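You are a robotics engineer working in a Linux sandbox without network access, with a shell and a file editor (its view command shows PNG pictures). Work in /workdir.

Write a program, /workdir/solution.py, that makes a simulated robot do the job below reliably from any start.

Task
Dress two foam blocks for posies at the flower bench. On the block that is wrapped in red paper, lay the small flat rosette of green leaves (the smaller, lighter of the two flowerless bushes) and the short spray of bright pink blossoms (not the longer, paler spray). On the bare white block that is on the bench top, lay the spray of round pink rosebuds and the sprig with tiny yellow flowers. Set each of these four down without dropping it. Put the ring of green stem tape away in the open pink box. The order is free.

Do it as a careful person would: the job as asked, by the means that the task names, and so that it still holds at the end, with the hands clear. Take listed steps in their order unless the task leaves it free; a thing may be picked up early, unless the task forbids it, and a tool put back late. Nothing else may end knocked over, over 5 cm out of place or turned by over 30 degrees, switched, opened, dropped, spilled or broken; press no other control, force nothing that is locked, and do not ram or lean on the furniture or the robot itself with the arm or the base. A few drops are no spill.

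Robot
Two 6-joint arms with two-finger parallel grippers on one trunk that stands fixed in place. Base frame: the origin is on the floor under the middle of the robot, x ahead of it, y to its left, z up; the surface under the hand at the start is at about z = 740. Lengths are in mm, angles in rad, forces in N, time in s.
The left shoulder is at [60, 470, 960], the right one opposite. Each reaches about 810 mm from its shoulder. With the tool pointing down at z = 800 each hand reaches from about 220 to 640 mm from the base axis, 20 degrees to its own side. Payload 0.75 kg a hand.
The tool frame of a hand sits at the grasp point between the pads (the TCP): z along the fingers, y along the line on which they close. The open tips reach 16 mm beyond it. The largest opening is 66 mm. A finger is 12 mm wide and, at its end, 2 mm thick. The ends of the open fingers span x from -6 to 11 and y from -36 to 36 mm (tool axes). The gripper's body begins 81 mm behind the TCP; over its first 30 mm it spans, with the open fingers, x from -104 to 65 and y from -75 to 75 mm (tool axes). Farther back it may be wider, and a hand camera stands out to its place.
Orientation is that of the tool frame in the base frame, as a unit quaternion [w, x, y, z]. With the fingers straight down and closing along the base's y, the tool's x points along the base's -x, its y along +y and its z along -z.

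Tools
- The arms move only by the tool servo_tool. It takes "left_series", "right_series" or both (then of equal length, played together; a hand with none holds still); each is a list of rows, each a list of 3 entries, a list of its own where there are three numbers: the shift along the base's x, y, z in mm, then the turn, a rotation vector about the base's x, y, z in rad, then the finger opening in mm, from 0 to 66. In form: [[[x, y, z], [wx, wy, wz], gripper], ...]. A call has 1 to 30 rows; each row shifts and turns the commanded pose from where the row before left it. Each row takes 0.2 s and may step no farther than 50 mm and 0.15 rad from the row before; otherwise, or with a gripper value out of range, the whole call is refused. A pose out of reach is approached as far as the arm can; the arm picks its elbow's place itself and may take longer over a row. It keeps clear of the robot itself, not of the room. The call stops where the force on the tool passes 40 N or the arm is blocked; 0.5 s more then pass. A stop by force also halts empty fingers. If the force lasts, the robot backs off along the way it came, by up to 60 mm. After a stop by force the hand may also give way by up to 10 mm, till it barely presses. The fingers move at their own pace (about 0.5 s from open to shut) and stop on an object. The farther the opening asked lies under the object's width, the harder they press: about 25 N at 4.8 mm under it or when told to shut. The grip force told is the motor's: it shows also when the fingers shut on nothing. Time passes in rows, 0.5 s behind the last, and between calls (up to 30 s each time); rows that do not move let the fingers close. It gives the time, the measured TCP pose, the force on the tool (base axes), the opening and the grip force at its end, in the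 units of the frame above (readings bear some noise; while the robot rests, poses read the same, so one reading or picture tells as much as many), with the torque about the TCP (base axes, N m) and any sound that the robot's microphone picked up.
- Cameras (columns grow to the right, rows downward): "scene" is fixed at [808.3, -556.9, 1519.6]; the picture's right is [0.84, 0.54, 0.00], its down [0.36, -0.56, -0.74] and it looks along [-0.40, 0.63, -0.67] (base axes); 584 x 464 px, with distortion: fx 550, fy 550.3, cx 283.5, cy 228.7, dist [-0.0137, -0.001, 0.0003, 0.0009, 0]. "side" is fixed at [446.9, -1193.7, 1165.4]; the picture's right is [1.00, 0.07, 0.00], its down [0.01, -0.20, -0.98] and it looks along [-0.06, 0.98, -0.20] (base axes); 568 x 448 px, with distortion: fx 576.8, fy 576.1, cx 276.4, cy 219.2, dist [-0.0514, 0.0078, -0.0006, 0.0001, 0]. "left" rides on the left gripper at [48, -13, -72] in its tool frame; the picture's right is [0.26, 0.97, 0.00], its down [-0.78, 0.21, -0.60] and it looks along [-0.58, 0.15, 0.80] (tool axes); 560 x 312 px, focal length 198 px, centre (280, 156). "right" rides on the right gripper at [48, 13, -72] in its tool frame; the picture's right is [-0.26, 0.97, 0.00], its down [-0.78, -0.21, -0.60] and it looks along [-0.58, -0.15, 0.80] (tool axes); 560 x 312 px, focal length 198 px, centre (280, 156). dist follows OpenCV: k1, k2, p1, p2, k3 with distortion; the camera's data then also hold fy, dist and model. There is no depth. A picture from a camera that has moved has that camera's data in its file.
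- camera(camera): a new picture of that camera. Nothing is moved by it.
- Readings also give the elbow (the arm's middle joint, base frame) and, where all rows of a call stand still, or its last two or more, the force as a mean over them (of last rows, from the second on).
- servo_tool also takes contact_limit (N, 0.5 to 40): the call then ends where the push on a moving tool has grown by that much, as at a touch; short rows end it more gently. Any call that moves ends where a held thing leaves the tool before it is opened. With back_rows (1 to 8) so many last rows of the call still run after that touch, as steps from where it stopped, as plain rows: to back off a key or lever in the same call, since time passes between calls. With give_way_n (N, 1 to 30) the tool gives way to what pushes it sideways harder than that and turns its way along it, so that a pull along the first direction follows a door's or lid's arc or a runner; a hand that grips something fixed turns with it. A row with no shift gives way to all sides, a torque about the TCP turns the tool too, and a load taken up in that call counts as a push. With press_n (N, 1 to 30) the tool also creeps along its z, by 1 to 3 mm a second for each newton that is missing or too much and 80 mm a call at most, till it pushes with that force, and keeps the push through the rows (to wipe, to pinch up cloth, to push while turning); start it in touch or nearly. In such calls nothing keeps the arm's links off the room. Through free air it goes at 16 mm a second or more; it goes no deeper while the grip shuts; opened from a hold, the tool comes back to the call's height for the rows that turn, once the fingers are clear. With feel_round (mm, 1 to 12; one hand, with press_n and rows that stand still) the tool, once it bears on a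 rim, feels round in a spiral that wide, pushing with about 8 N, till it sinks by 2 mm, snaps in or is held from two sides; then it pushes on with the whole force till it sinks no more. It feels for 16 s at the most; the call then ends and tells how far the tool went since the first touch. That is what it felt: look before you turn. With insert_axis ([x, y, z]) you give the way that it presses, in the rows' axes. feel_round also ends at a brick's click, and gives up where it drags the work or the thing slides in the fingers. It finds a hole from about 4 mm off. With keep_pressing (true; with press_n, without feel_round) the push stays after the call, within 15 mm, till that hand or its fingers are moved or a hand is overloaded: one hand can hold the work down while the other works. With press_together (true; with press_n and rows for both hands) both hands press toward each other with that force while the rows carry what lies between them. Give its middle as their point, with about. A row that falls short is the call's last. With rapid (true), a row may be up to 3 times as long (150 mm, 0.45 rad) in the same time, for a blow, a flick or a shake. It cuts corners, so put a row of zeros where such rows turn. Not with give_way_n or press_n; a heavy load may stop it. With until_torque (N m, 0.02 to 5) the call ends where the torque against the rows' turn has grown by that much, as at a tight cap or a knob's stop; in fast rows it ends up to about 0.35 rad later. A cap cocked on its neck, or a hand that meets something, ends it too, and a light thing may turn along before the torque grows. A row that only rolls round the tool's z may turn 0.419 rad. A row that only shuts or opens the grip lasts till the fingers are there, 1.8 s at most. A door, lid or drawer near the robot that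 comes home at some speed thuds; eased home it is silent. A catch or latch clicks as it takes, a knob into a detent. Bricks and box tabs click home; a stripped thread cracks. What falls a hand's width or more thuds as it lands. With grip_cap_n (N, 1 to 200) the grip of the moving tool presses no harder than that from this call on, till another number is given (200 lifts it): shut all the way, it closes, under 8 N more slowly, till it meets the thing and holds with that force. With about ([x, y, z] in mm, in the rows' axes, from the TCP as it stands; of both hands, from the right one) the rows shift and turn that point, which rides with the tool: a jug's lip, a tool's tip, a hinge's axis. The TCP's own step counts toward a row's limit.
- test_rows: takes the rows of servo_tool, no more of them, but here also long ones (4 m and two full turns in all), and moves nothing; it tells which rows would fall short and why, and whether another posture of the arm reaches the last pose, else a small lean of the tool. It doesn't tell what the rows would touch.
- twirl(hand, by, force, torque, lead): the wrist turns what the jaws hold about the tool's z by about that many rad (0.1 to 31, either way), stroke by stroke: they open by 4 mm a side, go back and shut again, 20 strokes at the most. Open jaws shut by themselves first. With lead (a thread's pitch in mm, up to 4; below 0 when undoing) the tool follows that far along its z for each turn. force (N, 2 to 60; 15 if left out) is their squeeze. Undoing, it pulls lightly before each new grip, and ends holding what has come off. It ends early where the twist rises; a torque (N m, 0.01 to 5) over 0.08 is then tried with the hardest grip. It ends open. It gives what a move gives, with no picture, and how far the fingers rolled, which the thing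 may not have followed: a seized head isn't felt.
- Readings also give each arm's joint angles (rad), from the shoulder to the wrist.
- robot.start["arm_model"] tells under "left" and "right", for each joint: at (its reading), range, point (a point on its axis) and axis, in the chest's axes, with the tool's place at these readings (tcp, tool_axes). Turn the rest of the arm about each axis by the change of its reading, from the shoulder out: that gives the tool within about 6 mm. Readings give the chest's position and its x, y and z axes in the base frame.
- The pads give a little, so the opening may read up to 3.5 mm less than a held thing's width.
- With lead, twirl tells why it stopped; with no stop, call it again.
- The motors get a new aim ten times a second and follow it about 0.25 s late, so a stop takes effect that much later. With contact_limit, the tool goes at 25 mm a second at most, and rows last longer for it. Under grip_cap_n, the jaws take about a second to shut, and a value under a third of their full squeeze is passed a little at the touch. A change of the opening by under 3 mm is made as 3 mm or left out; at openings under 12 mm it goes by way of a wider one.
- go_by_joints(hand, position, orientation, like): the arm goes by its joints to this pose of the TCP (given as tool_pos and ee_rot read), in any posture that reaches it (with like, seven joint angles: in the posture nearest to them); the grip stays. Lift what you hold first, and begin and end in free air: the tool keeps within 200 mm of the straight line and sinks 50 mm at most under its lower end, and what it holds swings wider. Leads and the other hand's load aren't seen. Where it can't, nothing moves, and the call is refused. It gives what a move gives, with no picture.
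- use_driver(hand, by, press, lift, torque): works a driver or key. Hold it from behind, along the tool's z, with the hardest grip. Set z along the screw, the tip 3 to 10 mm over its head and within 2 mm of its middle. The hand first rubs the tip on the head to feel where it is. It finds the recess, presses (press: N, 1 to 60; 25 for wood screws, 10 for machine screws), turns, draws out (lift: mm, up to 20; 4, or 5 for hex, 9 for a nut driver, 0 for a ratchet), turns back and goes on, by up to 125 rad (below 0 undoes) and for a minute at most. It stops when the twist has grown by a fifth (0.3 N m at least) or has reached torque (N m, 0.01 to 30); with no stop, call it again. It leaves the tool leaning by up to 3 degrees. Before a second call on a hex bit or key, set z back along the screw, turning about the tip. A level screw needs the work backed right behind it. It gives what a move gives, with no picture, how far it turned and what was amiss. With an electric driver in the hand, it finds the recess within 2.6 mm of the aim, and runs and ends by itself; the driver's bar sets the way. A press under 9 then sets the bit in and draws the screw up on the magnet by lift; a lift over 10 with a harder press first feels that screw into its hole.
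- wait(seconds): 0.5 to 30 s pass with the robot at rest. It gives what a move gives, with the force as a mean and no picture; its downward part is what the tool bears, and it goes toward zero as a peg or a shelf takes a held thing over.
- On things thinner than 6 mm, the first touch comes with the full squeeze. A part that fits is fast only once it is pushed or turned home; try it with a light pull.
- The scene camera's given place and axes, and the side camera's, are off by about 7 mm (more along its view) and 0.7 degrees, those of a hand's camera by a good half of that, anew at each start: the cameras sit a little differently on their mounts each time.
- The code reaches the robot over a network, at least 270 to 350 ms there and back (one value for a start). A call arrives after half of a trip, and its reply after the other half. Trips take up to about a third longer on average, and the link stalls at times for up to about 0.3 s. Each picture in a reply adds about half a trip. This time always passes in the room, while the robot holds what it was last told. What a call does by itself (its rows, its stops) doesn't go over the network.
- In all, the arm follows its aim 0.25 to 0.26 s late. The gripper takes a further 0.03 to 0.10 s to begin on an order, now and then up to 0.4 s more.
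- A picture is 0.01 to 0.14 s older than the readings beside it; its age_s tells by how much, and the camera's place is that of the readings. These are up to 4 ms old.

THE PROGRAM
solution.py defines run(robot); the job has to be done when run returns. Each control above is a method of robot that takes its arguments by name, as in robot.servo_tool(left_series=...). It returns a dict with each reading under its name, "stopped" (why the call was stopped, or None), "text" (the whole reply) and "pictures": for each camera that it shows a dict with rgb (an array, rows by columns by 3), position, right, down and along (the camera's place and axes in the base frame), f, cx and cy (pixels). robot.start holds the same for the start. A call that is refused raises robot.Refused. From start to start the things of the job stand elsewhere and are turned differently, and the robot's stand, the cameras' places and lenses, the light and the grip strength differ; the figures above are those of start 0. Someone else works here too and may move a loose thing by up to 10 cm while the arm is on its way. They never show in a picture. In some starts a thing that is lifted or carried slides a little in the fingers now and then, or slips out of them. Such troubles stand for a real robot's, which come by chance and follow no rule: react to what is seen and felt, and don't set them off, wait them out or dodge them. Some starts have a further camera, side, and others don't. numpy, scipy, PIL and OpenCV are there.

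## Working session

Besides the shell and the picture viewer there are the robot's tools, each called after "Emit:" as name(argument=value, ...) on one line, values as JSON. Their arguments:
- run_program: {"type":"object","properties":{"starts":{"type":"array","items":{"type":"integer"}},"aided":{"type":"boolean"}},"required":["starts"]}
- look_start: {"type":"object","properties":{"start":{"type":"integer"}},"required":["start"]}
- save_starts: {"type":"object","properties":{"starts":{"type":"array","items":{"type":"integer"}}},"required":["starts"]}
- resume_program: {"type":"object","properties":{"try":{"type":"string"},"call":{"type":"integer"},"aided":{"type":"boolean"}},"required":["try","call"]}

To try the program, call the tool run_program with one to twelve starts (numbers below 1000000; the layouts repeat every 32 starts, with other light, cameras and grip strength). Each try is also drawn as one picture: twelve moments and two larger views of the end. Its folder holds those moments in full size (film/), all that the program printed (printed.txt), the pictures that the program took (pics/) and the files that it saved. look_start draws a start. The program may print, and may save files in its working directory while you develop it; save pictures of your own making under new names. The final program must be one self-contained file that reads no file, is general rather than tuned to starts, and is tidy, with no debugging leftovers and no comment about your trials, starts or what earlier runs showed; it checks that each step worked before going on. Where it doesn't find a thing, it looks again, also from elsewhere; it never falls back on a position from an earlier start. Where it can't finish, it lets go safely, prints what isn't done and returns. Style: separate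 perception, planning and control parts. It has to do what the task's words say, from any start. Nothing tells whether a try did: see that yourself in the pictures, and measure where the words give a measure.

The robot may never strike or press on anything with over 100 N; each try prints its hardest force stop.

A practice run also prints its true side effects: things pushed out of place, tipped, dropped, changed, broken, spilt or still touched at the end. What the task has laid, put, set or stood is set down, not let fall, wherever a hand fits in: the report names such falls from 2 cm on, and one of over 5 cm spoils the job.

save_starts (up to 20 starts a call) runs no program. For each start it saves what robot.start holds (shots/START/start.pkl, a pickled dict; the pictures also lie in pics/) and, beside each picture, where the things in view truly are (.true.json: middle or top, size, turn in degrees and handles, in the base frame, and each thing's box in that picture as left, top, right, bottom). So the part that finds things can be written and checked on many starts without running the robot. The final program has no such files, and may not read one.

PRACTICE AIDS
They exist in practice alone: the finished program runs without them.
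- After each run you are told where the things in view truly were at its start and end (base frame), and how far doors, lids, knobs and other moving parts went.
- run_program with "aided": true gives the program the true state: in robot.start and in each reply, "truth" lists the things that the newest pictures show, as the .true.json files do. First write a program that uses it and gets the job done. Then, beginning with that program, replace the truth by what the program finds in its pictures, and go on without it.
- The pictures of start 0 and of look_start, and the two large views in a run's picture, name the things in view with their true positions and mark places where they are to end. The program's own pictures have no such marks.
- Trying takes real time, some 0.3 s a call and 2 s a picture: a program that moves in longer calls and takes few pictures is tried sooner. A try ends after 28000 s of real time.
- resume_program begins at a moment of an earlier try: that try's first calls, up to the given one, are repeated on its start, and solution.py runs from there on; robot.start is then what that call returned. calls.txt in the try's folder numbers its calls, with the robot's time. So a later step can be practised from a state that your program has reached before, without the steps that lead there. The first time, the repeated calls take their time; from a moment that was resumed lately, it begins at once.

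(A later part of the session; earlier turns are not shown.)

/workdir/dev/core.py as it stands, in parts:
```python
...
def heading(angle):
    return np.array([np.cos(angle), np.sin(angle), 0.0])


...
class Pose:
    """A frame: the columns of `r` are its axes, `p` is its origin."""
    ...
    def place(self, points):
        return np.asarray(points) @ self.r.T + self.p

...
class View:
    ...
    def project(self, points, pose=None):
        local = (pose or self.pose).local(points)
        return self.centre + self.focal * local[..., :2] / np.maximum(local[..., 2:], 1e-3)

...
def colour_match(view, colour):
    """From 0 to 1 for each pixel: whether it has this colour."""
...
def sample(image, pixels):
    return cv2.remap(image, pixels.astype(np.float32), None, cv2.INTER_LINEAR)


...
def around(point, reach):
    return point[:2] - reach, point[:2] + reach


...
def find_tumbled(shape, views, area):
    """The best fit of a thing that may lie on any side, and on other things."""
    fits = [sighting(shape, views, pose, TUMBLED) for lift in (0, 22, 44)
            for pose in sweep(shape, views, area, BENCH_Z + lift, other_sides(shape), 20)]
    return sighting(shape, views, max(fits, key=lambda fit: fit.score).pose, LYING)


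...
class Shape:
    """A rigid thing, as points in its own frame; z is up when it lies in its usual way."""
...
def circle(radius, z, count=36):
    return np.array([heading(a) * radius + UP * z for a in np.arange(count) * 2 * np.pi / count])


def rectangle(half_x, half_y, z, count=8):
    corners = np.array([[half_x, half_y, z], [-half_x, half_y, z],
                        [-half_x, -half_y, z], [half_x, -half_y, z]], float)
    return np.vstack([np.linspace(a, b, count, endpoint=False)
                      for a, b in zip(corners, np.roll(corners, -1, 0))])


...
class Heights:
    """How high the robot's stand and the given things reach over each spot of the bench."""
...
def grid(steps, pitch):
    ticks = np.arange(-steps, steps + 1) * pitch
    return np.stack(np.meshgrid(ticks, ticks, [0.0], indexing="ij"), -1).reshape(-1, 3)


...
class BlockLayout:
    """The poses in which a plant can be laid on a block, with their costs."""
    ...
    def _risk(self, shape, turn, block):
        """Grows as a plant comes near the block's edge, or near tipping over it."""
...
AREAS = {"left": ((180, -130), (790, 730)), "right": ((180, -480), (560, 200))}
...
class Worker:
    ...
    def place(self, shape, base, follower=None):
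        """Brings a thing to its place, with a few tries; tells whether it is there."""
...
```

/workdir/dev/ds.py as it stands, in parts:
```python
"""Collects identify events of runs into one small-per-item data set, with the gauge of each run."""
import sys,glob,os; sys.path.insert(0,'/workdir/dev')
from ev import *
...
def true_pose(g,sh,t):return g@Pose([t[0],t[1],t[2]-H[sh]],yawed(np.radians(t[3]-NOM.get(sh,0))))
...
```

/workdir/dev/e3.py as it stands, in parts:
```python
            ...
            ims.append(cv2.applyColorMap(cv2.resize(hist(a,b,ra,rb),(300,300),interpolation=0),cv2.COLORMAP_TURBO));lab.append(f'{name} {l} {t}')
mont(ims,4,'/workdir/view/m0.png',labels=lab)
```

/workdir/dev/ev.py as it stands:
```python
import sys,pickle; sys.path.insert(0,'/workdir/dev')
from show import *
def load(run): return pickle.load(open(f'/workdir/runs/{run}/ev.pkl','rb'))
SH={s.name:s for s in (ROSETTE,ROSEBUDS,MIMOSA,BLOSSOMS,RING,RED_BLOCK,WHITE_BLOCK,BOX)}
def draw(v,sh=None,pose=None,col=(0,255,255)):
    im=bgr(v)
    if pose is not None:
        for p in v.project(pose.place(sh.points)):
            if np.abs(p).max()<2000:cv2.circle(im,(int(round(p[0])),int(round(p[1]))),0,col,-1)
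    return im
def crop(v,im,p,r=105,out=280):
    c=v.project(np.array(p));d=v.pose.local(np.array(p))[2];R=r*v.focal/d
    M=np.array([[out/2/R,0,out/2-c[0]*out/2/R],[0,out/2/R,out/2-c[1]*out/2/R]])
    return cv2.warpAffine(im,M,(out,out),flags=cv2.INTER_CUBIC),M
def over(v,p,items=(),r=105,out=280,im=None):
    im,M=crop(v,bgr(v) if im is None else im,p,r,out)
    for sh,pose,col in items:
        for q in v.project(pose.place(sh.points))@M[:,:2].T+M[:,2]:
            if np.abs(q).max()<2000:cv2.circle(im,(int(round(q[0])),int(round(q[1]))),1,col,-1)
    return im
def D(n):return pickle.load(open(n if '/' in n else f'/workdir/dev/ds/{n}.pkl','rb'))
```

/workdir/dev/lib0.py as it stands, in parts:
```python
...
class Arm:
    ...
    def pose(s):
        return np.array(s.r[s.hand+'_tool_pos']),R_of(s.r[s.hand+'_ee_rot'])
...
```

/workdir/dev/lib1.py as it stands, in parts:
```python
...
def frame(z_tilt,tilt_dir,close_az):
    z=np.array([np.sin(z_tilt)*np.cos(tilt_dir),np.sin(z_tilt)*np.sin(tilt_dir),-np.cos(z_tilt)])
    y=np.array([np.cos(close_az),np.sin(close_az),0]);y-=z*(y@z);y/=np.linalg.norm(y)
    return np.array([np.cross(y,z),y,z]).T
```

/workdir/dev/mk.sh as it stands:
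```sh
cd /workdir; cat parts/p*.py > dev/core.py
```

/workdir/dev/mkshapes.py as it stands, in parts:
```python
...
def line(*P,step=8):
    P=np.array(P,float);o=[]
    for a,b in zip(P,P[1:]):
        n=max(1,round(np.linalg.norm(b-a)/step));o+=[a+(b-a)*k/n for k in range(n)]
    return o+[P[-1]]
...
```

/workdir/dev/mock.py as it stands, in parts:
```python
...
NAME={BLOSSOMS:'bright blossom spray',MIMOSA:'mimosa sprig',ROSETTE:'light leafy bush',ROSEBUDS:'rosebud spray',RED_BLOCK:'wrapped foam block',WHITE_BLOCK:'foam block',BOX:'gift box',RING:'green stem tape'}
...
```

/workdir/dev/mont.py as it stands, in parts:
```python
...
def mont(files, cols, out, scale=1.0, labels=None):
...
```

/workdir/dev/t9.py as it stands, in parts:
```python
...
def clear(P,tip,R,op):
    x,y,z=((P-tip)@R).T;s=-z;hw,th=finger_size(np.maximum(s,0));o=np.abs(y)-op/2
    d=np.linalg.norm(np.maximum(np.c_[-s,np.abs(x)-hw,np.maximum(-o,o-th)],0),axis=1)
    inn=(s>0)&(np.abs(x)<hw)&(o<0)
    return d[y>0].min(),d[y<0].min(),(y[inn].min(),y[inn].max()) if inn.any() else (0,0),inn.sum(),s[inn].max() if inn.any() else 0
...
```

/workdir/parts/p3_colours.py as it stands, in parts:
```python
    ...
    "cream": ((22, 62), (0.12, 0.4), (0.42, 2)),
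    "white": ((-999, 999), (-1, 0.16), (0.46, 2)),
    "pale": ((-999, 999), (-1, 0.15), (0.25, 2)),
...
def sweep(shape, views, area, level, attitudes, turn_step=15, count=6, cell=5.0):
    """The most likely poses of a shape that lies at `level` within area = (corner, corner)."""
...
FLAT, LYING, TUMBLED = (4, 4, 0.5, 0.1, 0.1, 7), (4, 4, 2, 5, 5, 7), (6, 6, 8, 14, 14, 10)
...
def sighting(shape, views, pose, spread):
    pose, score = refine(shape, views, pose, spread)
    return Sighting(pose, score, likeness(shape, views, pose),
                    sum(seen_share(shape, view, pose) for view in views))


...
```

View /workdir/runs/016_start54/film.png

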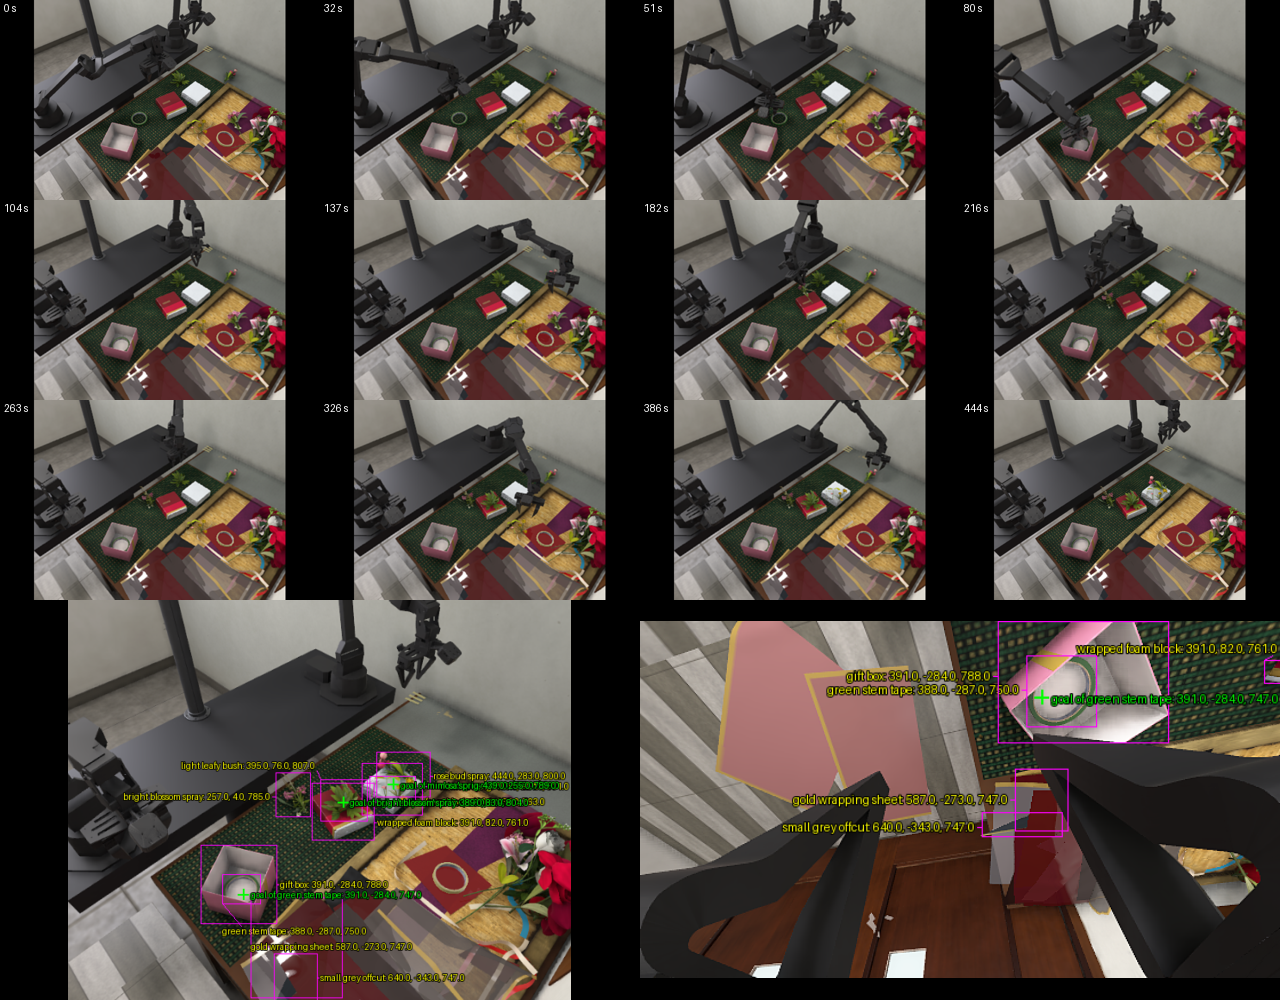

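```bash
cd /workdir; for d in runs/015_start{3,4,7,9,10,12,13,14,15} runs/013_start{0,5,6}; do echo == $d; awk '/grasp hold-47,8,50/{p=1} p{print} /PLACED blossom/{if(p)exit}' $d/log.txt | grep -E 'grasp|held|let go|~|PLACED|approach' | cut -c1-100 | awk '{printf "%s | ", $0} END{print ""}' | sed 's/  */ /g' | cut -c1-900; done
```

```text
== runs/015_start3
 57 t134 grasp hold-47,8,50 c1.2 lean30 slack0.19 side15 | 67 t161 ~ blossom 735,270,766,-90,9 -> 736,262,766,-103,9 | 69 t165 ~ blossom 737,262,766,-103,9 -> 732,264,778,-104,9 | 69 t165 held 24,7,41 y-103 t9 z778 gap10.4 | 70 t174 held 25,10,40 y-105 t9 z866 gap8.3 | 72 t176 held 25,10,40 y-104 t12 z865 gap8.3 | 74 t179 held 23,10,41 y-105 t12 z839 gap8.2 | 76 t182 held 25,10,40 y-105 t12 z812 gap8.2 | 76 t182 let go gap8.2 389,46,812,-111,12 | 77 t183 ~ blossom 389,46,812,-111,12 -> 391,42,806,-111,6 | 83 t196 PLACED blossom spray True est 3,23,36 true 7,18,44 t6 | 
== runs/015_start4
 56 t130 grasp hold-47,8,50 c1.2 lean25 slack0.14 side-22 | 68 t156 ~ blossom 736,268,766,-94,9 -> 729,272,774,-93,9 | 68 t156 held -28,-6,37 y-94 t9 z774 gap8.6 | 69 t166 held -32,-8,39 y-95 t12 z860 gap7.3 | 71 t168 held -33,-8,38 y-95 t13 z865 gap7.3 | 73 t171 held -33,-8,39 y-95 t13 z838 gap7.3 | 75 t174 held -32,-9,39 y-95 t13 z811 gap7.3 | 75 t174 let go gap7.3 410,15,811,-139,13 | 76 t177 ~ blossom 410,15,811,-139,13 -> 412,16,807,-139,8 | 77 t178 ~ blossom 412,16,807,-139,8 -> 405,27,806,-139,13 | 82 t188 PLACED blossom spray True est 10,-28,40 true 9,-31,45 t13 | 
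== runs/015_start7
 56 t137 grasp hold-47,8,50 c0.9 lean24 slack0.17 side23 | 66 t163 ~ blossom 735,270,766,-90,9 -> 737,267,766,-95,9 | 68 t167 ~ blossom 736,268,766,-95,9 -> 730,269,776,-96,11 | 68 t167 held 40,4,36 y-96 t11 z776 gap10.8 | 69 t178 held 37,6,37 y-100 t10 z865 gap8.2 | 71 t179 held 37,6,38 y-99 t12 z868 gap8.2 | 73 t182 approach 1,1,4 z 867 F -1,2,3 | 73 t182 held 36,7,37 y-100 t13 z847 gap8.2 | 75 t186 held 36,8,37 y-100 t12 z814 gap8.2 | 75 t186 let go gap8.2 338,61,814,-60,12 | 76 t187 ~ blossom 338,61,814,-60,12 -> 343,55,813,-60,16 | 77 t189 ~ blossom 343,55,813,-60,16 -> 342,63,805,-60,6 | 82 t198 PLACED blossom spray True est 9,15,35 true 12,14,44 t6 | 
== runs/015_start9
 56 t128 grasp hold-47,8,50 c1.4 lean31 slack0.17 side-15 | 69 t156 ~ blossom 735,271,766,-90,10 -> 728,274,779,-90,12 | 69 t156 held -17,5,32 y-89 t12 z779 gap9.1 | 70 t167 held -25,15,32 y-90 t16 z869 gap7.3 | 72 t168 held -26,14,33 y-90 t16 z867 gap7.3 | 73 t170 approach -0,-0,5 z 864 F 7,-22,-2 | 73 t170 held -26,15,33 y-89 t15 z848 gap7.3 | 76 t175 held -24,15,33 y-90 t15 z813 gap7.3 | 76 t175 let go gap7.3 344,53,813,-37,15 | 77 t176 ~ blossom 344,53,813,-37,15 -> 347,54,807,-36,8 | 83 t191 PLACED blossom spray True est -8,17,38 true -3,21,46 t8 | 
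== runs/015_start10
 55 t126 grasp hold-47,8,50 c1.0 lean24 slack0.16 side23 | 69 t158 ~ blossom 736,271,766,-91,9 -> 731,272,783,-92,13 | 69 t158 held 40,4,31 y-93 t13 z783 gap10.8 | 71 t173 held 43,5,36 y264 t16 z882 gap8.1 | 73 t175 held 42,5,37 y264 t15 z874 gap8.1 | 74 t177 held 42,5,37 y264 t15 z845 gap8.1 | 76 t180 held 42,5,37 y264 t16 z814 gap8.1 | 76 t180 let go gap8.1 360,69,814,114,16 | 77 t182 ~ blossom 360,69,814,114,16 -> 359,74,813,114,13 | 78 t184 ~ blossom 359,74,813,114,13 -> 359,68,807,114,8 | 83 t196 PLACED blossom spray True est -11,15,38 true -10,19,46 t8 | 
== runs/015_start12
 56 t123 grasp hold-47,8,50 c1.1 lean30 slack0.20 side16 | 66 t150 ~ blossom 735,269,766,-90,9 -> 738,263,766,-101,9 | 68 t154 ~ blossom 738,263,766,-101,9 -> 732,265,780,-102,10 | 68 t154 held 26,16,37 y-102 t10 z780 gap9.3 | 69 t165 held 23,8,34 y-103 t9 z865 gap8.1 | 71 t167 held 22,7,35 y-102 t12 z867 gap8.1 | 74 t171 approach -1,1,-3 z 859 F -2,18,1 | 74 t171 held 23,8,34 y-103 t12 z841 gap8.1 | 76 t174 held 22,8,35 y-103 t12 z813 gap8.1 | 76 t174 let go gap8.1 291,-16,813,-82,12 | 77 t176 ~ blossom 291,-16,813,-82,12 -> 288,-27,816,-79,20 | 78 t178 ~ blossom 288,-27,816,-79,20 -> 288,-16,807,-80,10 | 87 t197 PLACED blossom spray True est 16,-16,38 true 13,-21,46 t10 | 
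== runs/015_start13
 56 t130 grasp hold-47,8,50 c0.9 lean25 slack0.21 side-23 | 67 t157 ~ blossom 735,269,766,-91,9 -> 729,271,777,-91,12 | 67 t157 held -42,16,44 y-90 t12 z777 gap10.5 | 68 t168 held -25,19,35 y271 t15 z868 gap9.5 | 70 t169 held -25,19,35 y270 t14 z866 gap9.5 | 72 t173 held -25,18,35 y270 t14 z842 gap9.5 | 74 t176 held -25,19,36 y270 t14 z811 gap9.5 | 74 t176 let go gap9.5 341,89,811,179,14 | 75 t177 ~ blossom 341,89,811,179,14 -> 339,86,807,180,8 | 76 t179 ~ blossom 339,86,807,180,8 -> 343,90,807,-175,8 | 81 t188 PLACED blossom spray True est -10,22,40 true -6,24,46 t8 | 
== runs/015_start14
 55 t133 grasp hold-47,8,50 c0.8 lean24 slack0.19 side22 | 65 t162 ~ blossom 735,269,766,-90,9 -> 737,261,767,-103,10 | 67 t166 ~ blossom 737,261,767,-103,10 -> 731,263,776,-104,11 | 67 t166 held 38,26,36 y-106 t11 z776 gap9.6 | 69 t180 held 41,2,42 y253 t16 z864 gap8.8 | 71 t182 held 40,2,42 y253 t15 z864 gap8.8 | 74 t187 approach 0,-0,6 z 870 F 10,-8,4 | 74 t187 held 40,3,43 y253 t13 z847 gap8.8 | 76 t190 held 40,3,42 y253 t14 z813 gap8.8 | 76 t190 let go gap8.8 344,109,813,83,14 | 77 t192 ~ blossom 344,109,813,83,14 -> 342,119,799,74,3 | 83 t205 PLACED blossom spray True est -26,13,29 true -24,11,38 t3 | 
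== runs/015_start15
 56 t130 grasp hold-47,8,50 c1.1 lean25 slack0.16 side-22 | 67 t155 ~ blossom 735,271,766,-91,9 -> 730,274,775,-90,7 | 67 t155 held -28,7,41 y-90 t7 z775 gap12.2 | 68 t166 held -30,6,39 y-90 t9 z867 gap9.0 | 70 t167 held -29,6,39 y-90 t11 z869 gap9.0 | 72 t171 held -30,5,39 y-91 t11 z839 gap9.0 | 74 t173 held -30,5,38 y-91 t10 z810 gap9.0 | 74 t173 let go gap9.0 350,86,810,-113,10 | 75 t176 ~ blossom 350,86,810,-113,10 -> 351,87,807,-113,9 | 76 t178 ~ blossom 351,87,807,-113,9 -> 348,90,807,-113,9 | 81 t188 PLACED blossom spray True est 7,-23,40 true 5,-27,46 t9 | 
== runs/013_start0
 56 t129 grasp hold-47,8,50 c0.5 lean18 slack0.19 side-31 | 66 t153 ~ blossom 686,221,766,-91,8 -> 681,225,780,-90,11 | 66 t153 held -37,12,37 y-90 t11 z780 gap9.9 | 67 t163 held -31,-3,33 y268 t19 z861 gap8.8 | 69 t167 held -30,4,35 y272 t13 z911 gap8.8 | 71 t172 held -40,6,35 y-88 t10 z924 gap8.7 | 73 t183 held -32,-4,34 y269 t17 z880 gap8.7 | 75 t185 held -32,-3,34 y268 t16 z863 gap8.7 | 76 t187 held -32,-4,33 y269 t15 z835 gap8.7 | 78 t189 held -32,-4,33 y269 t16 z812 gap8.7 | 78 t189 let go gap8.7 331,26,812,101,16 | 79 t191 ~ blossom 331,26,812,101,16 -> 328,30,811,101,10 | 80 t193 ~ blossom 328,30,811,101,10 -> 327,27,807,102,8 | 85 t203 PLACED blossom spray True est -9,15,36 true -5,18,46 t8 | 
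== runs/013_start5
 54 t122 grasp hold-47,8,50 c0.9 lean25 slack0.20 side-21 | 64 t145 ~ blossom 737,270,766,-91,9 -> 730,271,778,-92,15 | 64 t145 held -38,2,39 y-92 t15 z778 gap10.4 | 65 t154 held -37,1,41 y-94 t20 z868 gap9.2 | 67 t156 held -36,-1,40 y-93 t19 z869 gap9.2 | 69 t159 held -36,0,42 y-93 t19 z833 gap9.2 | 71 t162 held -37,0,41 y-93 t20 z813 gap9.2 | 71 t162 let go gap9.2 324,64,813,-44,20 | 72 t164 ~ blossom 324,64,813,-44,20 -> 337,65,807,-46,6 | 73 t166 ~ blossom 337,65,807,-46,6 -> 337,67,804,-46,5 | 78 t178 PLACED blossom spray True est -1,11,36 true 2,9,43 t5 | 
== runs/013_start6
 55 t126 grasp hold-47,8,50 c1.2 lean25 slack0.15 side-20 | 66 t149 ~ blossom 734,268,766,-92,9 -> 727,270,776,-92,8 | 66 t149 held -27,8,36 y-91 t8 z776 gap11.2 | 67 t159 held -31,1,37 y268 t14 z867 gap9.5 | 69 t160 held -31,0,38 y268 t12 z868 gap9.5 | 71 t164 held -30,1,37 y268 t12 z835 gap9.3 | 72 t165 held -32,1,38 y267 t12 z812 gap9.3 | 72 t165 let go gap9.3 395,69,812,151,12 | 73 t167 ~ blossom 395,69,812,151,12 -> 399,72,805,150,11 | 79 t178 PLACED blossom spray True est -9,25,33 true -10,31,44 t12 | 
```

```bash
cd /workdir; cat > dev/e5.py <<'E'
import sys,glob; sys.path.insert(0,'/workdir/dev')
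from ds import *
S=3.2
def P(p):return (int(330+p[0]*S),int(330-p[1]*S))
def dr(im,pts,lab=True):
    for p in pts[np.argsort(pts[:,2])]:
        c=cv2.applyColorMap(np.uint8([[min(255,p[2]*4.5)]]),cv2.COLORMAP_TURBO)[0,0].tolist()
        cv2.circle(im,P(p),5,c,-1)
        if lab and p[2]<13:cv2.putText(im,f'{p[2]:.0f}',(P(p)[0]+5,P(p)[1]),0,.4,(255,255,255))
ims=[]
for sh in (BLOSSOMS,MIMOSA,ROSEBUDS,ROSETTE):
    im=np.zeros((660,660,3),np.uint8)
    for k in range(-100,101,20):
        cv2.line(im,P([k,-100]),P([k,100]),(50,50,50));cv2.line(im,P([-100,k]),P([100,k]),(50,50,50))
    dr(im,sh.points);cv2.drawMarker(im,P(sh.middle),(255,0,255),0,20,2);cv2.drawMarker(im,P([0,0]),(255,255,255),1,20,2)
    for h in sh.holds:
        a=heading(np.radians(h.across))*h.opening/2;cv2.line(im,P(h.spot-a),P(h.spot+a),(255,255,255),1)
    ims.append(im)
mont(ims[:2],2,'/workdir/view/m0.png');mont(ims[2:],2,'/workdir/view/m1.png')
E
python3 dev/e5.py
```

```text
(no output)
```

View /workdir/view/m0.png

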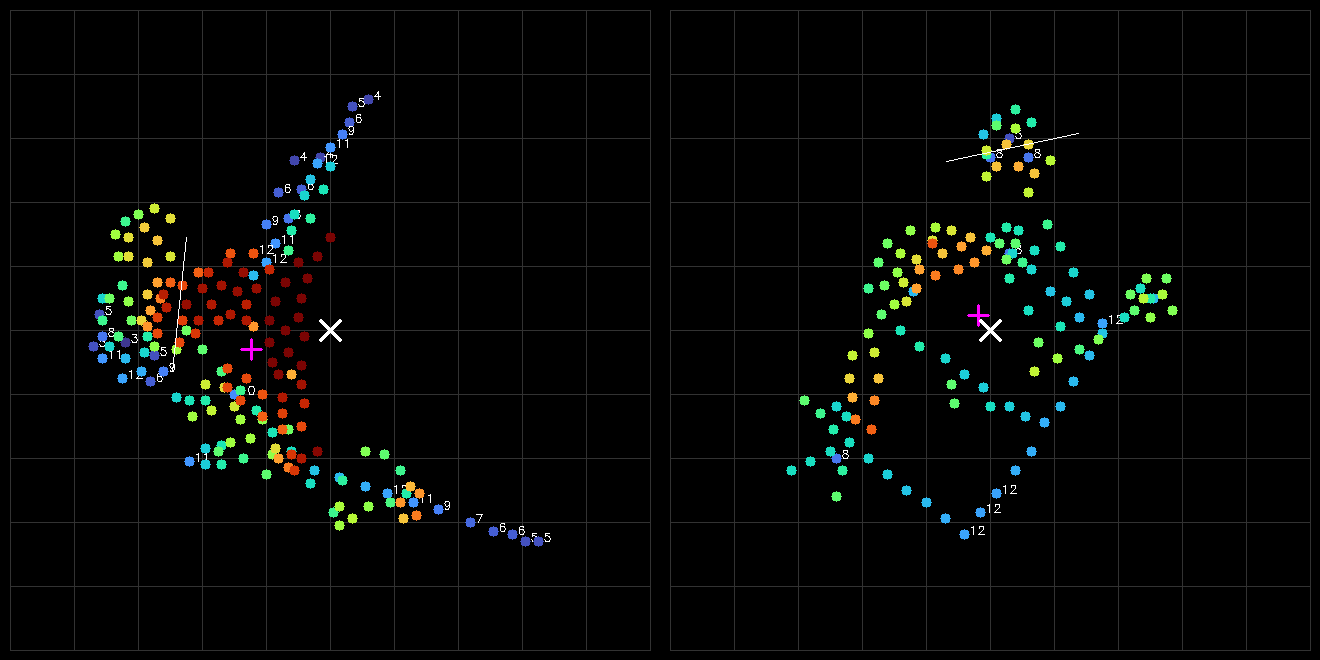

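```bash
cd /workdir; cat > dev/e6.py <<'E'
import sys,glob; sys.path.insert(0,'/workdir/dev')
from ds import *
S=2.6
def P(p):return (int(300+p[0]*S),int(300-p[1]*S))
def dr(im,pts,ring=False):
    for p in pts[np.argsort(pts[:,2])]:
        c=cv2.applyColorMap(np.uint8([[min(255,p[2]*4.5)]]),cv2.COLORMAP_TURBO)[0,0].tolist()
        cv2.circle(im,P(p),4,c,1 if ring else -1)
ims=[]
for a,b,blk in((BLOSSOMS,ROSETTE,RED_BLOCK),(MIMOSA,ROSEBUDS,WHITE_BLOCK)):
    bp=Pose([400,100,740]);W={blk:bp}
    L=BlockLayout(a,np.eye(3),blk,bp,Heights(W),b)
    k,s=np.unravel_index(L.costs.argmin(),L.costs.shape);pa=Pose(L.spots[s],L.turns[k]);W[a]=L.frame@pa
    print(a.name,L.spots[s],k*12,L.costs.min().round(2),'risk',L._risk(a,L.turns[k],blk)[s].round(2))
    L=BlockLayout(b,np.eye(3),blk,bp,Heights(W))
    k,s=np.unravel_index(L.costs.argmin(),L.costs.shape);pb=Pose(L.spots[s],L.turns[k])
    print(b.name,L.spots[s],k*12,L.costs.min().round(2),'risk',L._risk(b,L.turns[k],blk)[s].round(2))
    im=np.zeros((600,600,3),np.uint8);h=np.array(blk.size)/2
    cv2.rectangle(im,P(-h),P(h),(120,120,120),1)
    dr(im,pa.place(a.points));dr(im,pb.place(b.points),True);ims.append(im)
    for sh,p in((a,pa),(b,pb)):
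        cv2.drawMarker(im,P(p.place(sh.middle)),(255,0,255),0,20,2);hd=sh.holds[0];x=heading(np.radians(hd.across))*hd.opening/2
        cv2.line(im,P(p.place(hd.spot-x)),P(p.place(hd.spot+x)),(255,255,255),1)
mont(ims,2,'/workdir/view/m0.png')
ims=[];lab=[]
for f in sorted(glob.glob('/workdir/dev/ds/015*_0[67]?_m_red.pkl'))[:9]:
    d=D(f);v=d['views'][0];tp=true_pose(d['gauge'],BLOSSOMS,d['truth'][NAME[BLOSSOMS]])
    ims.append(draw(v,BLOSSOMS,tp));lab.append(f.split('/')[-1][:16])
mont(ims,3,'/workdir/view/m1.png',labels=lab,scale=.9)
E
python3 dev/e6.py
```

```text
blossom spray [-10.  20.   0.] 300 1.21 risk 0.66
leaf rosette [ 20. -30.   0.] 288 0.61 risk 0.61
yellow sprig [ 20. -30.   0.] 336 1.73 risk 0.72
rosebud spray [ 5. 25.  0.] 312 1.02 risk 0.94
```

View /workdir/view/m0.png

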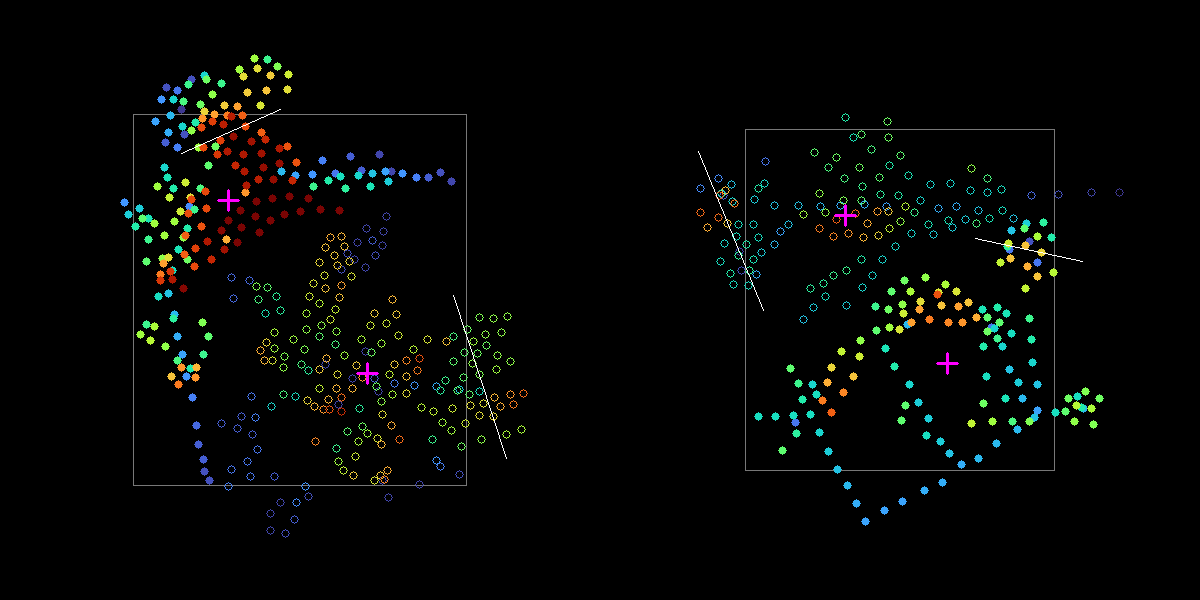

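View /workdir/view/m1.png

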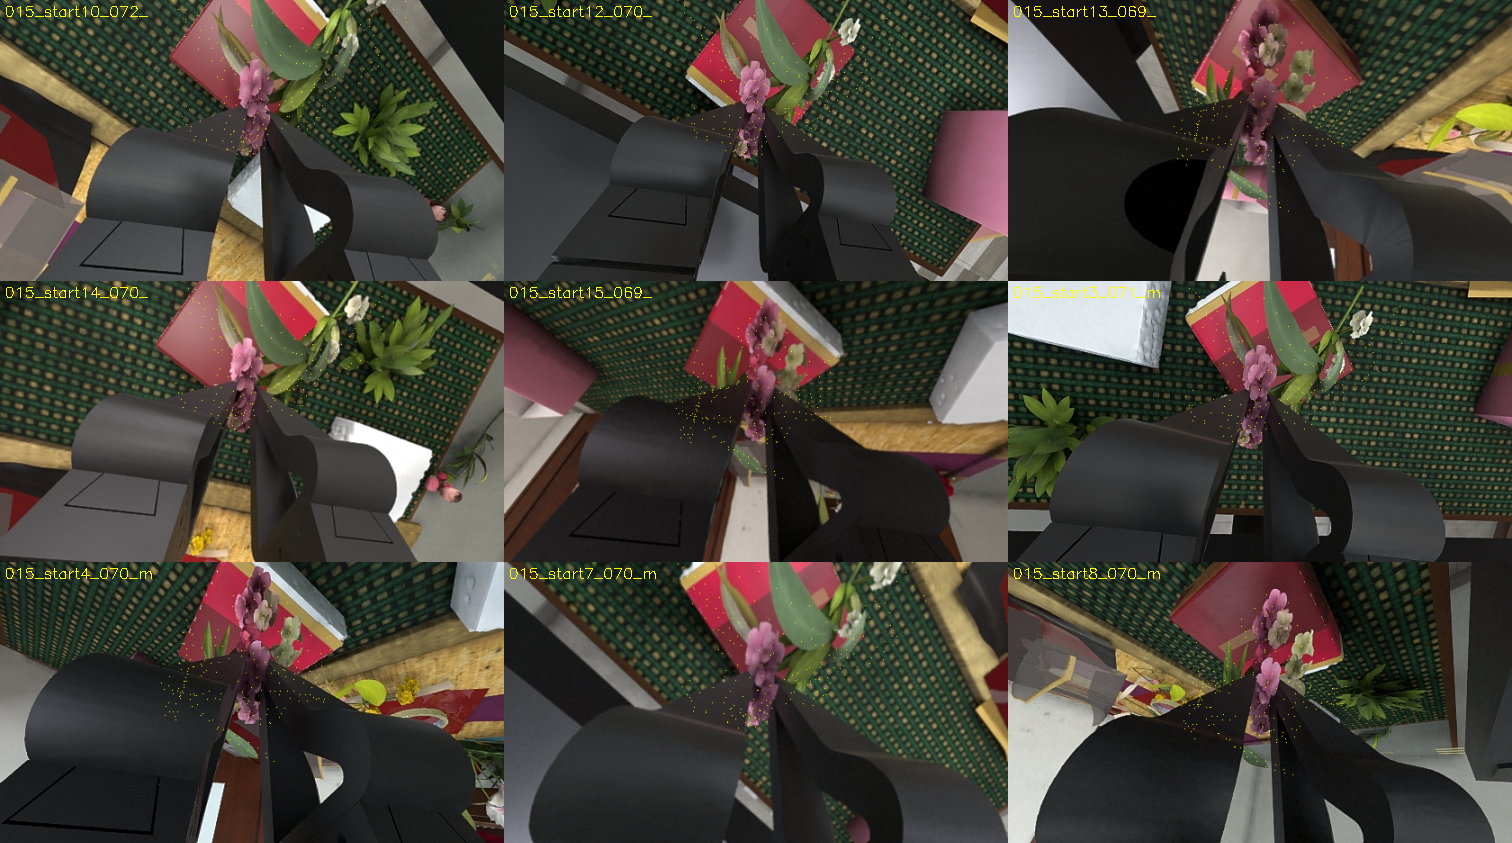

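```bash
cd /workdir; for d in runs/015_start{3,4,7,8,9,10,12,13,14,15}; do echo == $d; awk '/grasp hold7,57,27/{p=1} p{print}' $d/log.txt | grep -E 'grasp|let go|~|PLACED|approach|squeeze' | cut -c1-100 | head -16| awk '{$2="";printf "%s | ", $0} END{print ""}' | sed 's/  */ /g; s/PLACED//g; s/yellow sprig/ys/g; s/rosebud spray/rb/g' | cut -c1-900; done
```

```text
== runs/015_start3
117 grasp hold7,57,27 c1.3 lean27 slack0.16 side-36 | 127 squeeze gap13.6 | 128 ~ yellow 591,67,760,-92,34 -> 588,69,776,-85,36 | 134 let go gap9.5 424,271,811,61,36 | 135 ~ yellow 424,271,811,61,36 -> 427,277,800,61,22 | 141  ys True est 23,-36,38 true -23,35,37 t22 | 145 grasp hold-48,-51,20 c1.1 lean8 slack0.50 side62 | 154 ~ rosebud 442,476,759,133,31 -> 443,471,759,131,31 | 155 squeeze gap40.1 | 156 ~ rosebud 442,471,759,131,31 -> 432,477,782,132,33 | 160 approach -0,1,-3 z 835 F -7,4,3 | 162 let go gap26.4 430,209,807,147,28 | 163 ~ rosebud 430,209,807,147,28 -> 430,208,800,148,24 | 169  rb True est 8,28,44 true -11,-33,37 t24 | 
== runs/015_start4
120 grasp hold7,57,27 c1.3 lean27 slack0.15 side-36 | 131 squeeze gap12.5 | 132 ~ yellow 591,68,760,-90,34 -> 587,71,773,-86,36 | 136 approach 2,-3,-1 z 845 F 2,-2,7 | 138 let go gap10.2 472,250,810,-25,37 | 139 ~ yellow 472,250,810,-25,37 -> 478,248,800,-26,22 | 145  ys True est 24,-34,40 true 21,-32,37 t22 | 149 grasp hold-48,-51,20 c1.2 lean6 slack0.40 side67 | 159 approach 4,3,1 z 762 F -4,-3,5 | 160 ~ rosebud 364,506,756,-131,26 -> 358,508,756,-142,26 | 161 squeeze gap37.6 | 162 ~ rosebud 358,508,756,-143,26 -> 353,507,787,-142,26 | 169 let go gap28.1 419,234,805,41,27 | 170 ~ rosebud 419,234,805,41,27 -> 415,236,800,49,24 | 176  rb True est 3,25,41 true 6,31,37 t24 | 
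== runs/015_start7
116 grasp hold7,57,27 c1.2 lean27 slack0.19 side-37 | 126 squeeze gap13.0 | 127 ~ yellow 591,68,760,-90,34 -> 585,71,771,-88,33 | 133 let go gap8.4 418,284,808,52,34 | 134 ~ yellow 418,284,808,52,34 -> 421,288,800,51,22 | 140  ys True est 22,-36,40 true 22,-31,38 t22 | 144 grasp hold-48,-51,20 c1.2 lean6 slack0.55 side67 | 154 squeeze gap37.4 | 155 ~ rosebud 508,497,759,-135,29 -> 500,496,781,-134,28 | 161 let go gap26.4 422,228,811,130,28 | 162 ~ rosebud 422,228,811,130,28 -> 421,228,800,130,24 | 168  rb True est 4,21,37 true 8,28,37 t24 | 
== runs/015_start8
177 grasp hold7,57,27 c1.3 lean27 slack0.17 side38 | 187 squeeze gap13.2 | 188 ~ yellow 589,68,760,-92,34 -> 580,70,774,-91,33 | 195 let go gap7.5 470,342,804,119,32 | 196 ~ yellow 470,342,804,119,32 -> 480,342,810,97,64 | 
== runs/015_start9
121 grasp hold7,57,27 c1.7 lean27 slack0.11 side-36 | 131 squeeze gap14.0 | 132 ~ yellow 591,68,760,-90,33 -> 586,72,775,-85,35 | 136 approach -1,-1,4 z 848 F 0,-1,5 | 138 let go gap8.8 466,264,809,-21,35 | 139 ~ yellow 466,264,809,-21,35 -> 471,263,800,-22,22 | 145  ys True est 25,-36,40 true -23,31,37 t22 | 149 grasp hold-48,-51,20 c0.9 lean8 slack0.54 side67 | 159 squeeze gap37.4 | 160 ~ rosebud 415,480,756,178,26 -> 411,480,785,178,27 | 166 let go gap28.0 414,250,811,65,26 | 167 ~ rosebud 414,250,811,65,26 -> 414,250,800,65,24 | 173  rb True est 8,19,40 true -10,-26,37 t24 | 
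== runs/015_start10
116 grasp hold7,57,27 c1.1 lean27 slack0.20 side-36 | 126 squeeze gap13.8 | 127 ~ yellow 591,68,759,-90,33 -> 585,72,773,-88,33 | 132 approach -0,0,4 z 849 F -8,3,2 | 135 let go gap9.7 470,189,811,-116,34 | 136 ~ yellow 470,189,811,-116,34 -> 469,185,801,-116,23 | 142  ys True est 23,-31,38 true 21,-30,38 t23 | 146 grasp hold-48,-51,20 c0.9 lean0 slack0.32 side65 | 157 squeeze gap37.5 | 158 ~ rosebud 319,504,756,66,27 -> 310,505,788,66,29 | 164 let go gap26.2 454,240,803,-40,23 | 165 ~ rosebud 454,240,803,-40,23 -> 454,239,800,-37,24 | 171  rb True est 4,20,42 true 5,24,37 t24 | 
== runs/015_start12
119 grasp hold7,57,27 c1.2 lean27 slack0.17 side-36 | 129 squeeze gap13.9 | 130 ~ yellow 590,68,759,-92,33 -> 588,71,774,-87,36 | 134 approach 1,1,4 z 849 F 3,-1,6 | 136 let go gap8.4 464,268,810,-30,36 | 137 ~ yellow 464,268,810,-30,36 -> 469,266,800,-30,22 | 143  ys True est 25,-34,39 true 23,-31,37 t22 | 147 grasp hold-48,-51,20 c0.9 lean0 slack0.55 side66 | 157 squeeze gap39.1 | 158 ~ rosebud 377,490,757,131,27 -> 372,490,785,131,28 | 164 let go gap28.1 410,260,813,58,27 | 165 ~ rosebud 410,260,813,58,27 -> 404,260,803,60,15 | 166 ~ rosebud 404,260,803,60,15 -> 400,261,803,65,15 | 171  rb True est 11,24,48 true 10,36,40 t15 | 
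== runs/015_start13
169 grasp hold7,57,27 c1.1 lean22 slack0.19 side-40 | 179 approach -1,0,-3 z 766 F -6,4,2 | 181 squeeze gap12.5 | 182 ~ yellow 589,66,760,-87,34 -> 584,70,779,-87,35 | 186 approach 1,1,3 z 844 F 2,-2,6 | 188 let go gap8.2 465,259,808,-23,35 | 189 ~ yellow 465,259,808,-23,35 -> 470,259,801,-22,23 | 195  ys True est 20,-33,40 true -18,30,38 t22 | 199 grasp hold-48,-51,20 c0.9 lean8 slack0.30 side67 | 209 squeeze gap53.5 | 210 ~ rosebud 398,504,756,-26,26 -> 404,501,757,-23,27 | 215 ~ yellow 470,258,801,-23,22 -> 470,259,798,-23,22 | 216 ~ white 440,240,762,-90,0 -> 440,240,757,-90,0 | 216 ~ yellow 470,259,798,-23,22 -> 470,259,788,-23,22 | 217 ~ yellow 470,259,788,-23,22 -> 470,259,785,-23,22 | 217 let go gap12.8 414,267,790,63,31 | 
== runs/015_start14
180 grasp hold7,57,27 c1.0 lean22 slack0.19 side-41 | 190 squeeze gap14.1 | 191 ~ yellow 590,68,759,-92,33 -> 582,72,770,-91,36 | 198 let go gap8.7 457,293,814,-119,36 | 199 ~ yellow 457,293,814,-119,36 -> 455,289,800,-119,22 | 205  ys True est 17,-33,40 true -16,32,37 t22 | 209 grasp hold-48,-51,20 c0.9 lean0 slack0.48 side66 | 221 squeeze gap37.4 | 222 ~ rosebud 372,511,756,115,26 -> 366,512,786,115,27 | 229 let go gap28.2 446,342,810,-39,26 | 230 ~ rosebud 446,342,810,-39,26 -> 446,342,800,-39,24 | 236  rb True est 5,18,43 true -5,-20,37 t24 | 
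== runs/015_start15
119 grasp hold7,57,27 c1.3 lean27 slack0.17 side38 | 129 squeeze gap14.4 | 130 ~ yellow 590,67,760,-92,33 -> 582,71,771,-91,34 | 137 let go gap8.6 459,351,809,125,33 | 138 ~ yellow 459,351,809,125,33 -> 457,354,802,123,27 | 144  ys True est 6,-26,43 true 6,-28,39 t27 | 148 grasp hold-48,-51,20 c0.9 lean0 slack0.38 side-64 | 156 approach -4,0,-0 z 757 F -8,-2,14 | 157 ~ rosebud 427,520,756,-49,26 -> 430,521,757,-45,26 | 158 squeeze gap41.8 | 159 ~ rosebud 430,521,757,-45,26 -> 424,526,783,-45,26 | 165 ~ yellow 456,353,802,125,25 -> 454,349,805,132,33 | 165 let go gap27.7 416,350,814,45,29 | 166 ~ rosebud 416,350,814,45,29 -> 406,350,805,56,19 | 166 ~ yellow 454,349,805,132,33 -> 454,346,808,137,41 | 
```

```bash
cd /workdir; cat > dev/e7.py <<'E'
import sys,glob; sys.path.insert(0,'/workdir/dev')
from ds import *
for d in sorted(glob.glob('/workdir/runs/016*')):
    E=load(d.split('/')[-1]);P=[e for e in E if e[0]=='survey'][-1][4];wp=P['white block'];row=[];tab=[];mat=[]
    for e in E:
        if e[2] in('right','tape ring','pink box') or e[0]=='moved':continue
        for v in e[3]:
            colour_match(v,'white');hsv=v.maps['hsv'];cl=v.clear.astype(np.float32)
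            def get(pts):
                px=v.project(pts)[None];ok=sample(cl,px)[0]>.99
                return cv2.remap(hsv,px.astype(np.float32),None,cv2.INTER_NEAREST)[0][ok]
            x=get(wp.place(grid(10,5.)+[0,0,46]));x=x[x[:,1]<.15]
            y=get(grid(8,10.)+[330,620,740]);y=y[y[:,1]<.15]
            if len(x)>100:row.append(f'{np.median(x[:,2])*100:.0f}'+(f'/{np.median(y[:,2])*100:.0f}' if len(y)>40 else ''))
            v.maps={}
    print(d[-2:],' '.join(row))
E
OMP_NUM_THREADS=1 python3 dev/e7.py
```

```text
48 99 79 98/39 93/38 92/34 90 96/34 84/41 88 89 84/33 93/39 60 59/35
49 99 83 98/41 95/42 93/38 88 94 96/36 91/39 93 88 83/35 83 94 91/39 59 63/39
50 90 84 97/39 88 92/33 87 94 87/36 66 64/36
51 90 83 90/39 92/39 94/36 75 85 77 88 89/35 83 87 87 85/37 57 60/40
52 84 82/39 92/44 85/38 80/44 89 87/39 85 90 90/42 84/39 92 85/41 95 87/42 66 61/40
53 89 100/46 91/40 100/44 93/36 95 91 94 91 98/47 100 90/43 65 69/43
54 95 79 88/35 86/37 91 93 92/45 83 88 86/34 84 83/34 56 64/37
55 89 91 95/40 95/43 85 80 82 83 100 98/36 86 87 90 98/42 93 94/40 67 70/41
```

```bash
cd /workdir; sed -i 's/(-1, 0.16), (0.46, 2))/(-1, 0.16), (0.51, 2))/' parts/p3_colours.py; sh dev/mk.sh; cat > dev/e8.py <<'E'
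import sys,glob; sys.path.insert(0,'/workdir/dev')
from ds import *
from mock import world
def mk(w,ring):
    return Shape("red block", {
    "red": np.vstack([rectangle(60, 61, 41), rectangle(35, 35, 41, 3),rectangle(60, 61, 8, 4)]) + [0, 8, 0],
    "white": np.linspace([-55, -69, 40], [55, -69, 40], 10),
    "-red": np.vstack([np.linspace([-55, -61, 41], [55, -61, 41], 10)]+([rectangle(64+ring,72+ring,20,5)] if ring else [])),
}, {"red": 0.8, "white": 0.2, "-red": w}, size=(128, 143, 41))
for d in sorted(glob.glob('/workdir/runs/016*')):
    E=load(d.split('/')[-1]);S=[e for e in E if e[0]=='survey'];tp=S[-1][4]['red block'];out=[]
    for e in S:
        for sh in(mk(.2,0),mk(.6,32)):
            F=[sighting(sh,e[3],p,FLAT) for p in sweep(sh,e[3],AREAS[e[2]],740,[np.eye(3)],count=4)]
            good=[f for f in F if np.linalg.norm(f.pose.p-tp.p)<25];bad=[f for f in F if np.linalg.norm(f.pose.p-tp.p)>100]
            far=[sighting(sh,e[3],p,FLAT) for p in sweep(sh,e[3],((480,-480),(790,600)),740,[np.eye(3)],count=2)]
            t=sighting(sh,e[3],tp,FLAT);b=max(bad+far,key=lambda f:f.score)
            out.append(f'{t.score:.2f}/L{t.likeness:.2f} vs {b.score:.2f}/L{b.likeness:.2f}')
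    print(d[-2:],' | '.join(out))
E
OMP_NUM_THREADS=1 python3 dev/e8.py
```

```text
48 1.25/L0.84 vs 1.77/L0.77 | 1.25/L0.84 vs 1.30/L0.62 | 1.69/L0.92 vs 0.83/L0.61 | 1.69/L0.92 vs 0.67/L0.55
49 1.50/L0.84 vs 1.48/L0.78 | 1.50/L0.84 vs 1.15/L0.63 | 1.67/L0.90 vs 0.87/L0.65 | 1.66/L0.90 vs 0.71/L0.57
50 1.76/L0.95 vs 1.34/L0.82 | 1.71/L0.93 vs 1.10/L0.72 | 1.30/L0.92 vs 0.72/L0.62 | 1.30/L0.92 vs 0.53/L0.53
51 1.69/L0.93 vs 1.38/L0.84 | 1.64/L0.91 vs 1.03/L0.71 | 1.62/L0.92 vs 0.82/L0.64 | 1.62/L0.92 vs 0.56/L0.52
52 0.48/L0.81 vs 0.94/L0.59 | 0.48/L0.81 vs 0.65/L0.43 | 1.94/L0.95 vs 1.05/L0.72 | 1.94/L0.95 vs 0.72/L0.57
53 1.10/L0.93 vs 1.17/L0.81 | 1.08/L0.91 vs 0.86/L0.65 | 1.75/L0.95 vs 0.77/L0.63 | 1.75/L0.95 vs 0.61/L0.60
54 1.20/L0.95 vs 1.43/L0.85 | 1.20/L0.95 vs 1.13/L0.73 | 1.57/L0.95 vs 0.72/L0.61 | 1.57/L0.95 vs 0.53/L0.53
55 2.22/L0.94 vs 1.48/L0.75 | 2.20/L0.94 vs 1.04/L0.69 | 1.13/L0.89 vs 0.88/L0.68 | 1.13/L0.89 vs 0.64/L0.57
```

```bash
cd /workdir; cat > dev/e9.py <<'E'
import sys,glob,time; sys.path.insert(0,'/workdir/dev')
from ds import *
E=load('016_start54');I=[e for e in E if e[0]=='identify' and e[2]=='blossom spray']
V=I[1][3];ims=[draw(v,BLOSSOMS,I[1][4].pose) for v in V]+[bgr(v) for v in I[2][3]][:1]
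t=time.time();f=find_tumbled(BLOSSOMS,V,around(np.array([257,4.]),40));print(time.time()-t,f.pose.p,f.pose.r[2],f[1:],I[1][4][1:])
ims+=[over(v,f.pose.place(BLOSSOMS.middle),[(BLOSSOMS,f.pose,(0,255,255))],out=312) for v in V]
mont(ims,3,'/workdir/view/m0.png')
E
OMP_NUM_THREADS=1 python3 dev/e9.py
```

```text
1.794377088546753 [266.5007053   20.78686007 802.91853683] [ 0.54964158  0.42890351 -0.71689323] (np.float64(0.22700822413421834), np.float32(0.5782726), np.float32(0.77043676)) (np.float64(0.5802539927778776), np.float32(0.5397332), np.float32(1.5261252))
```

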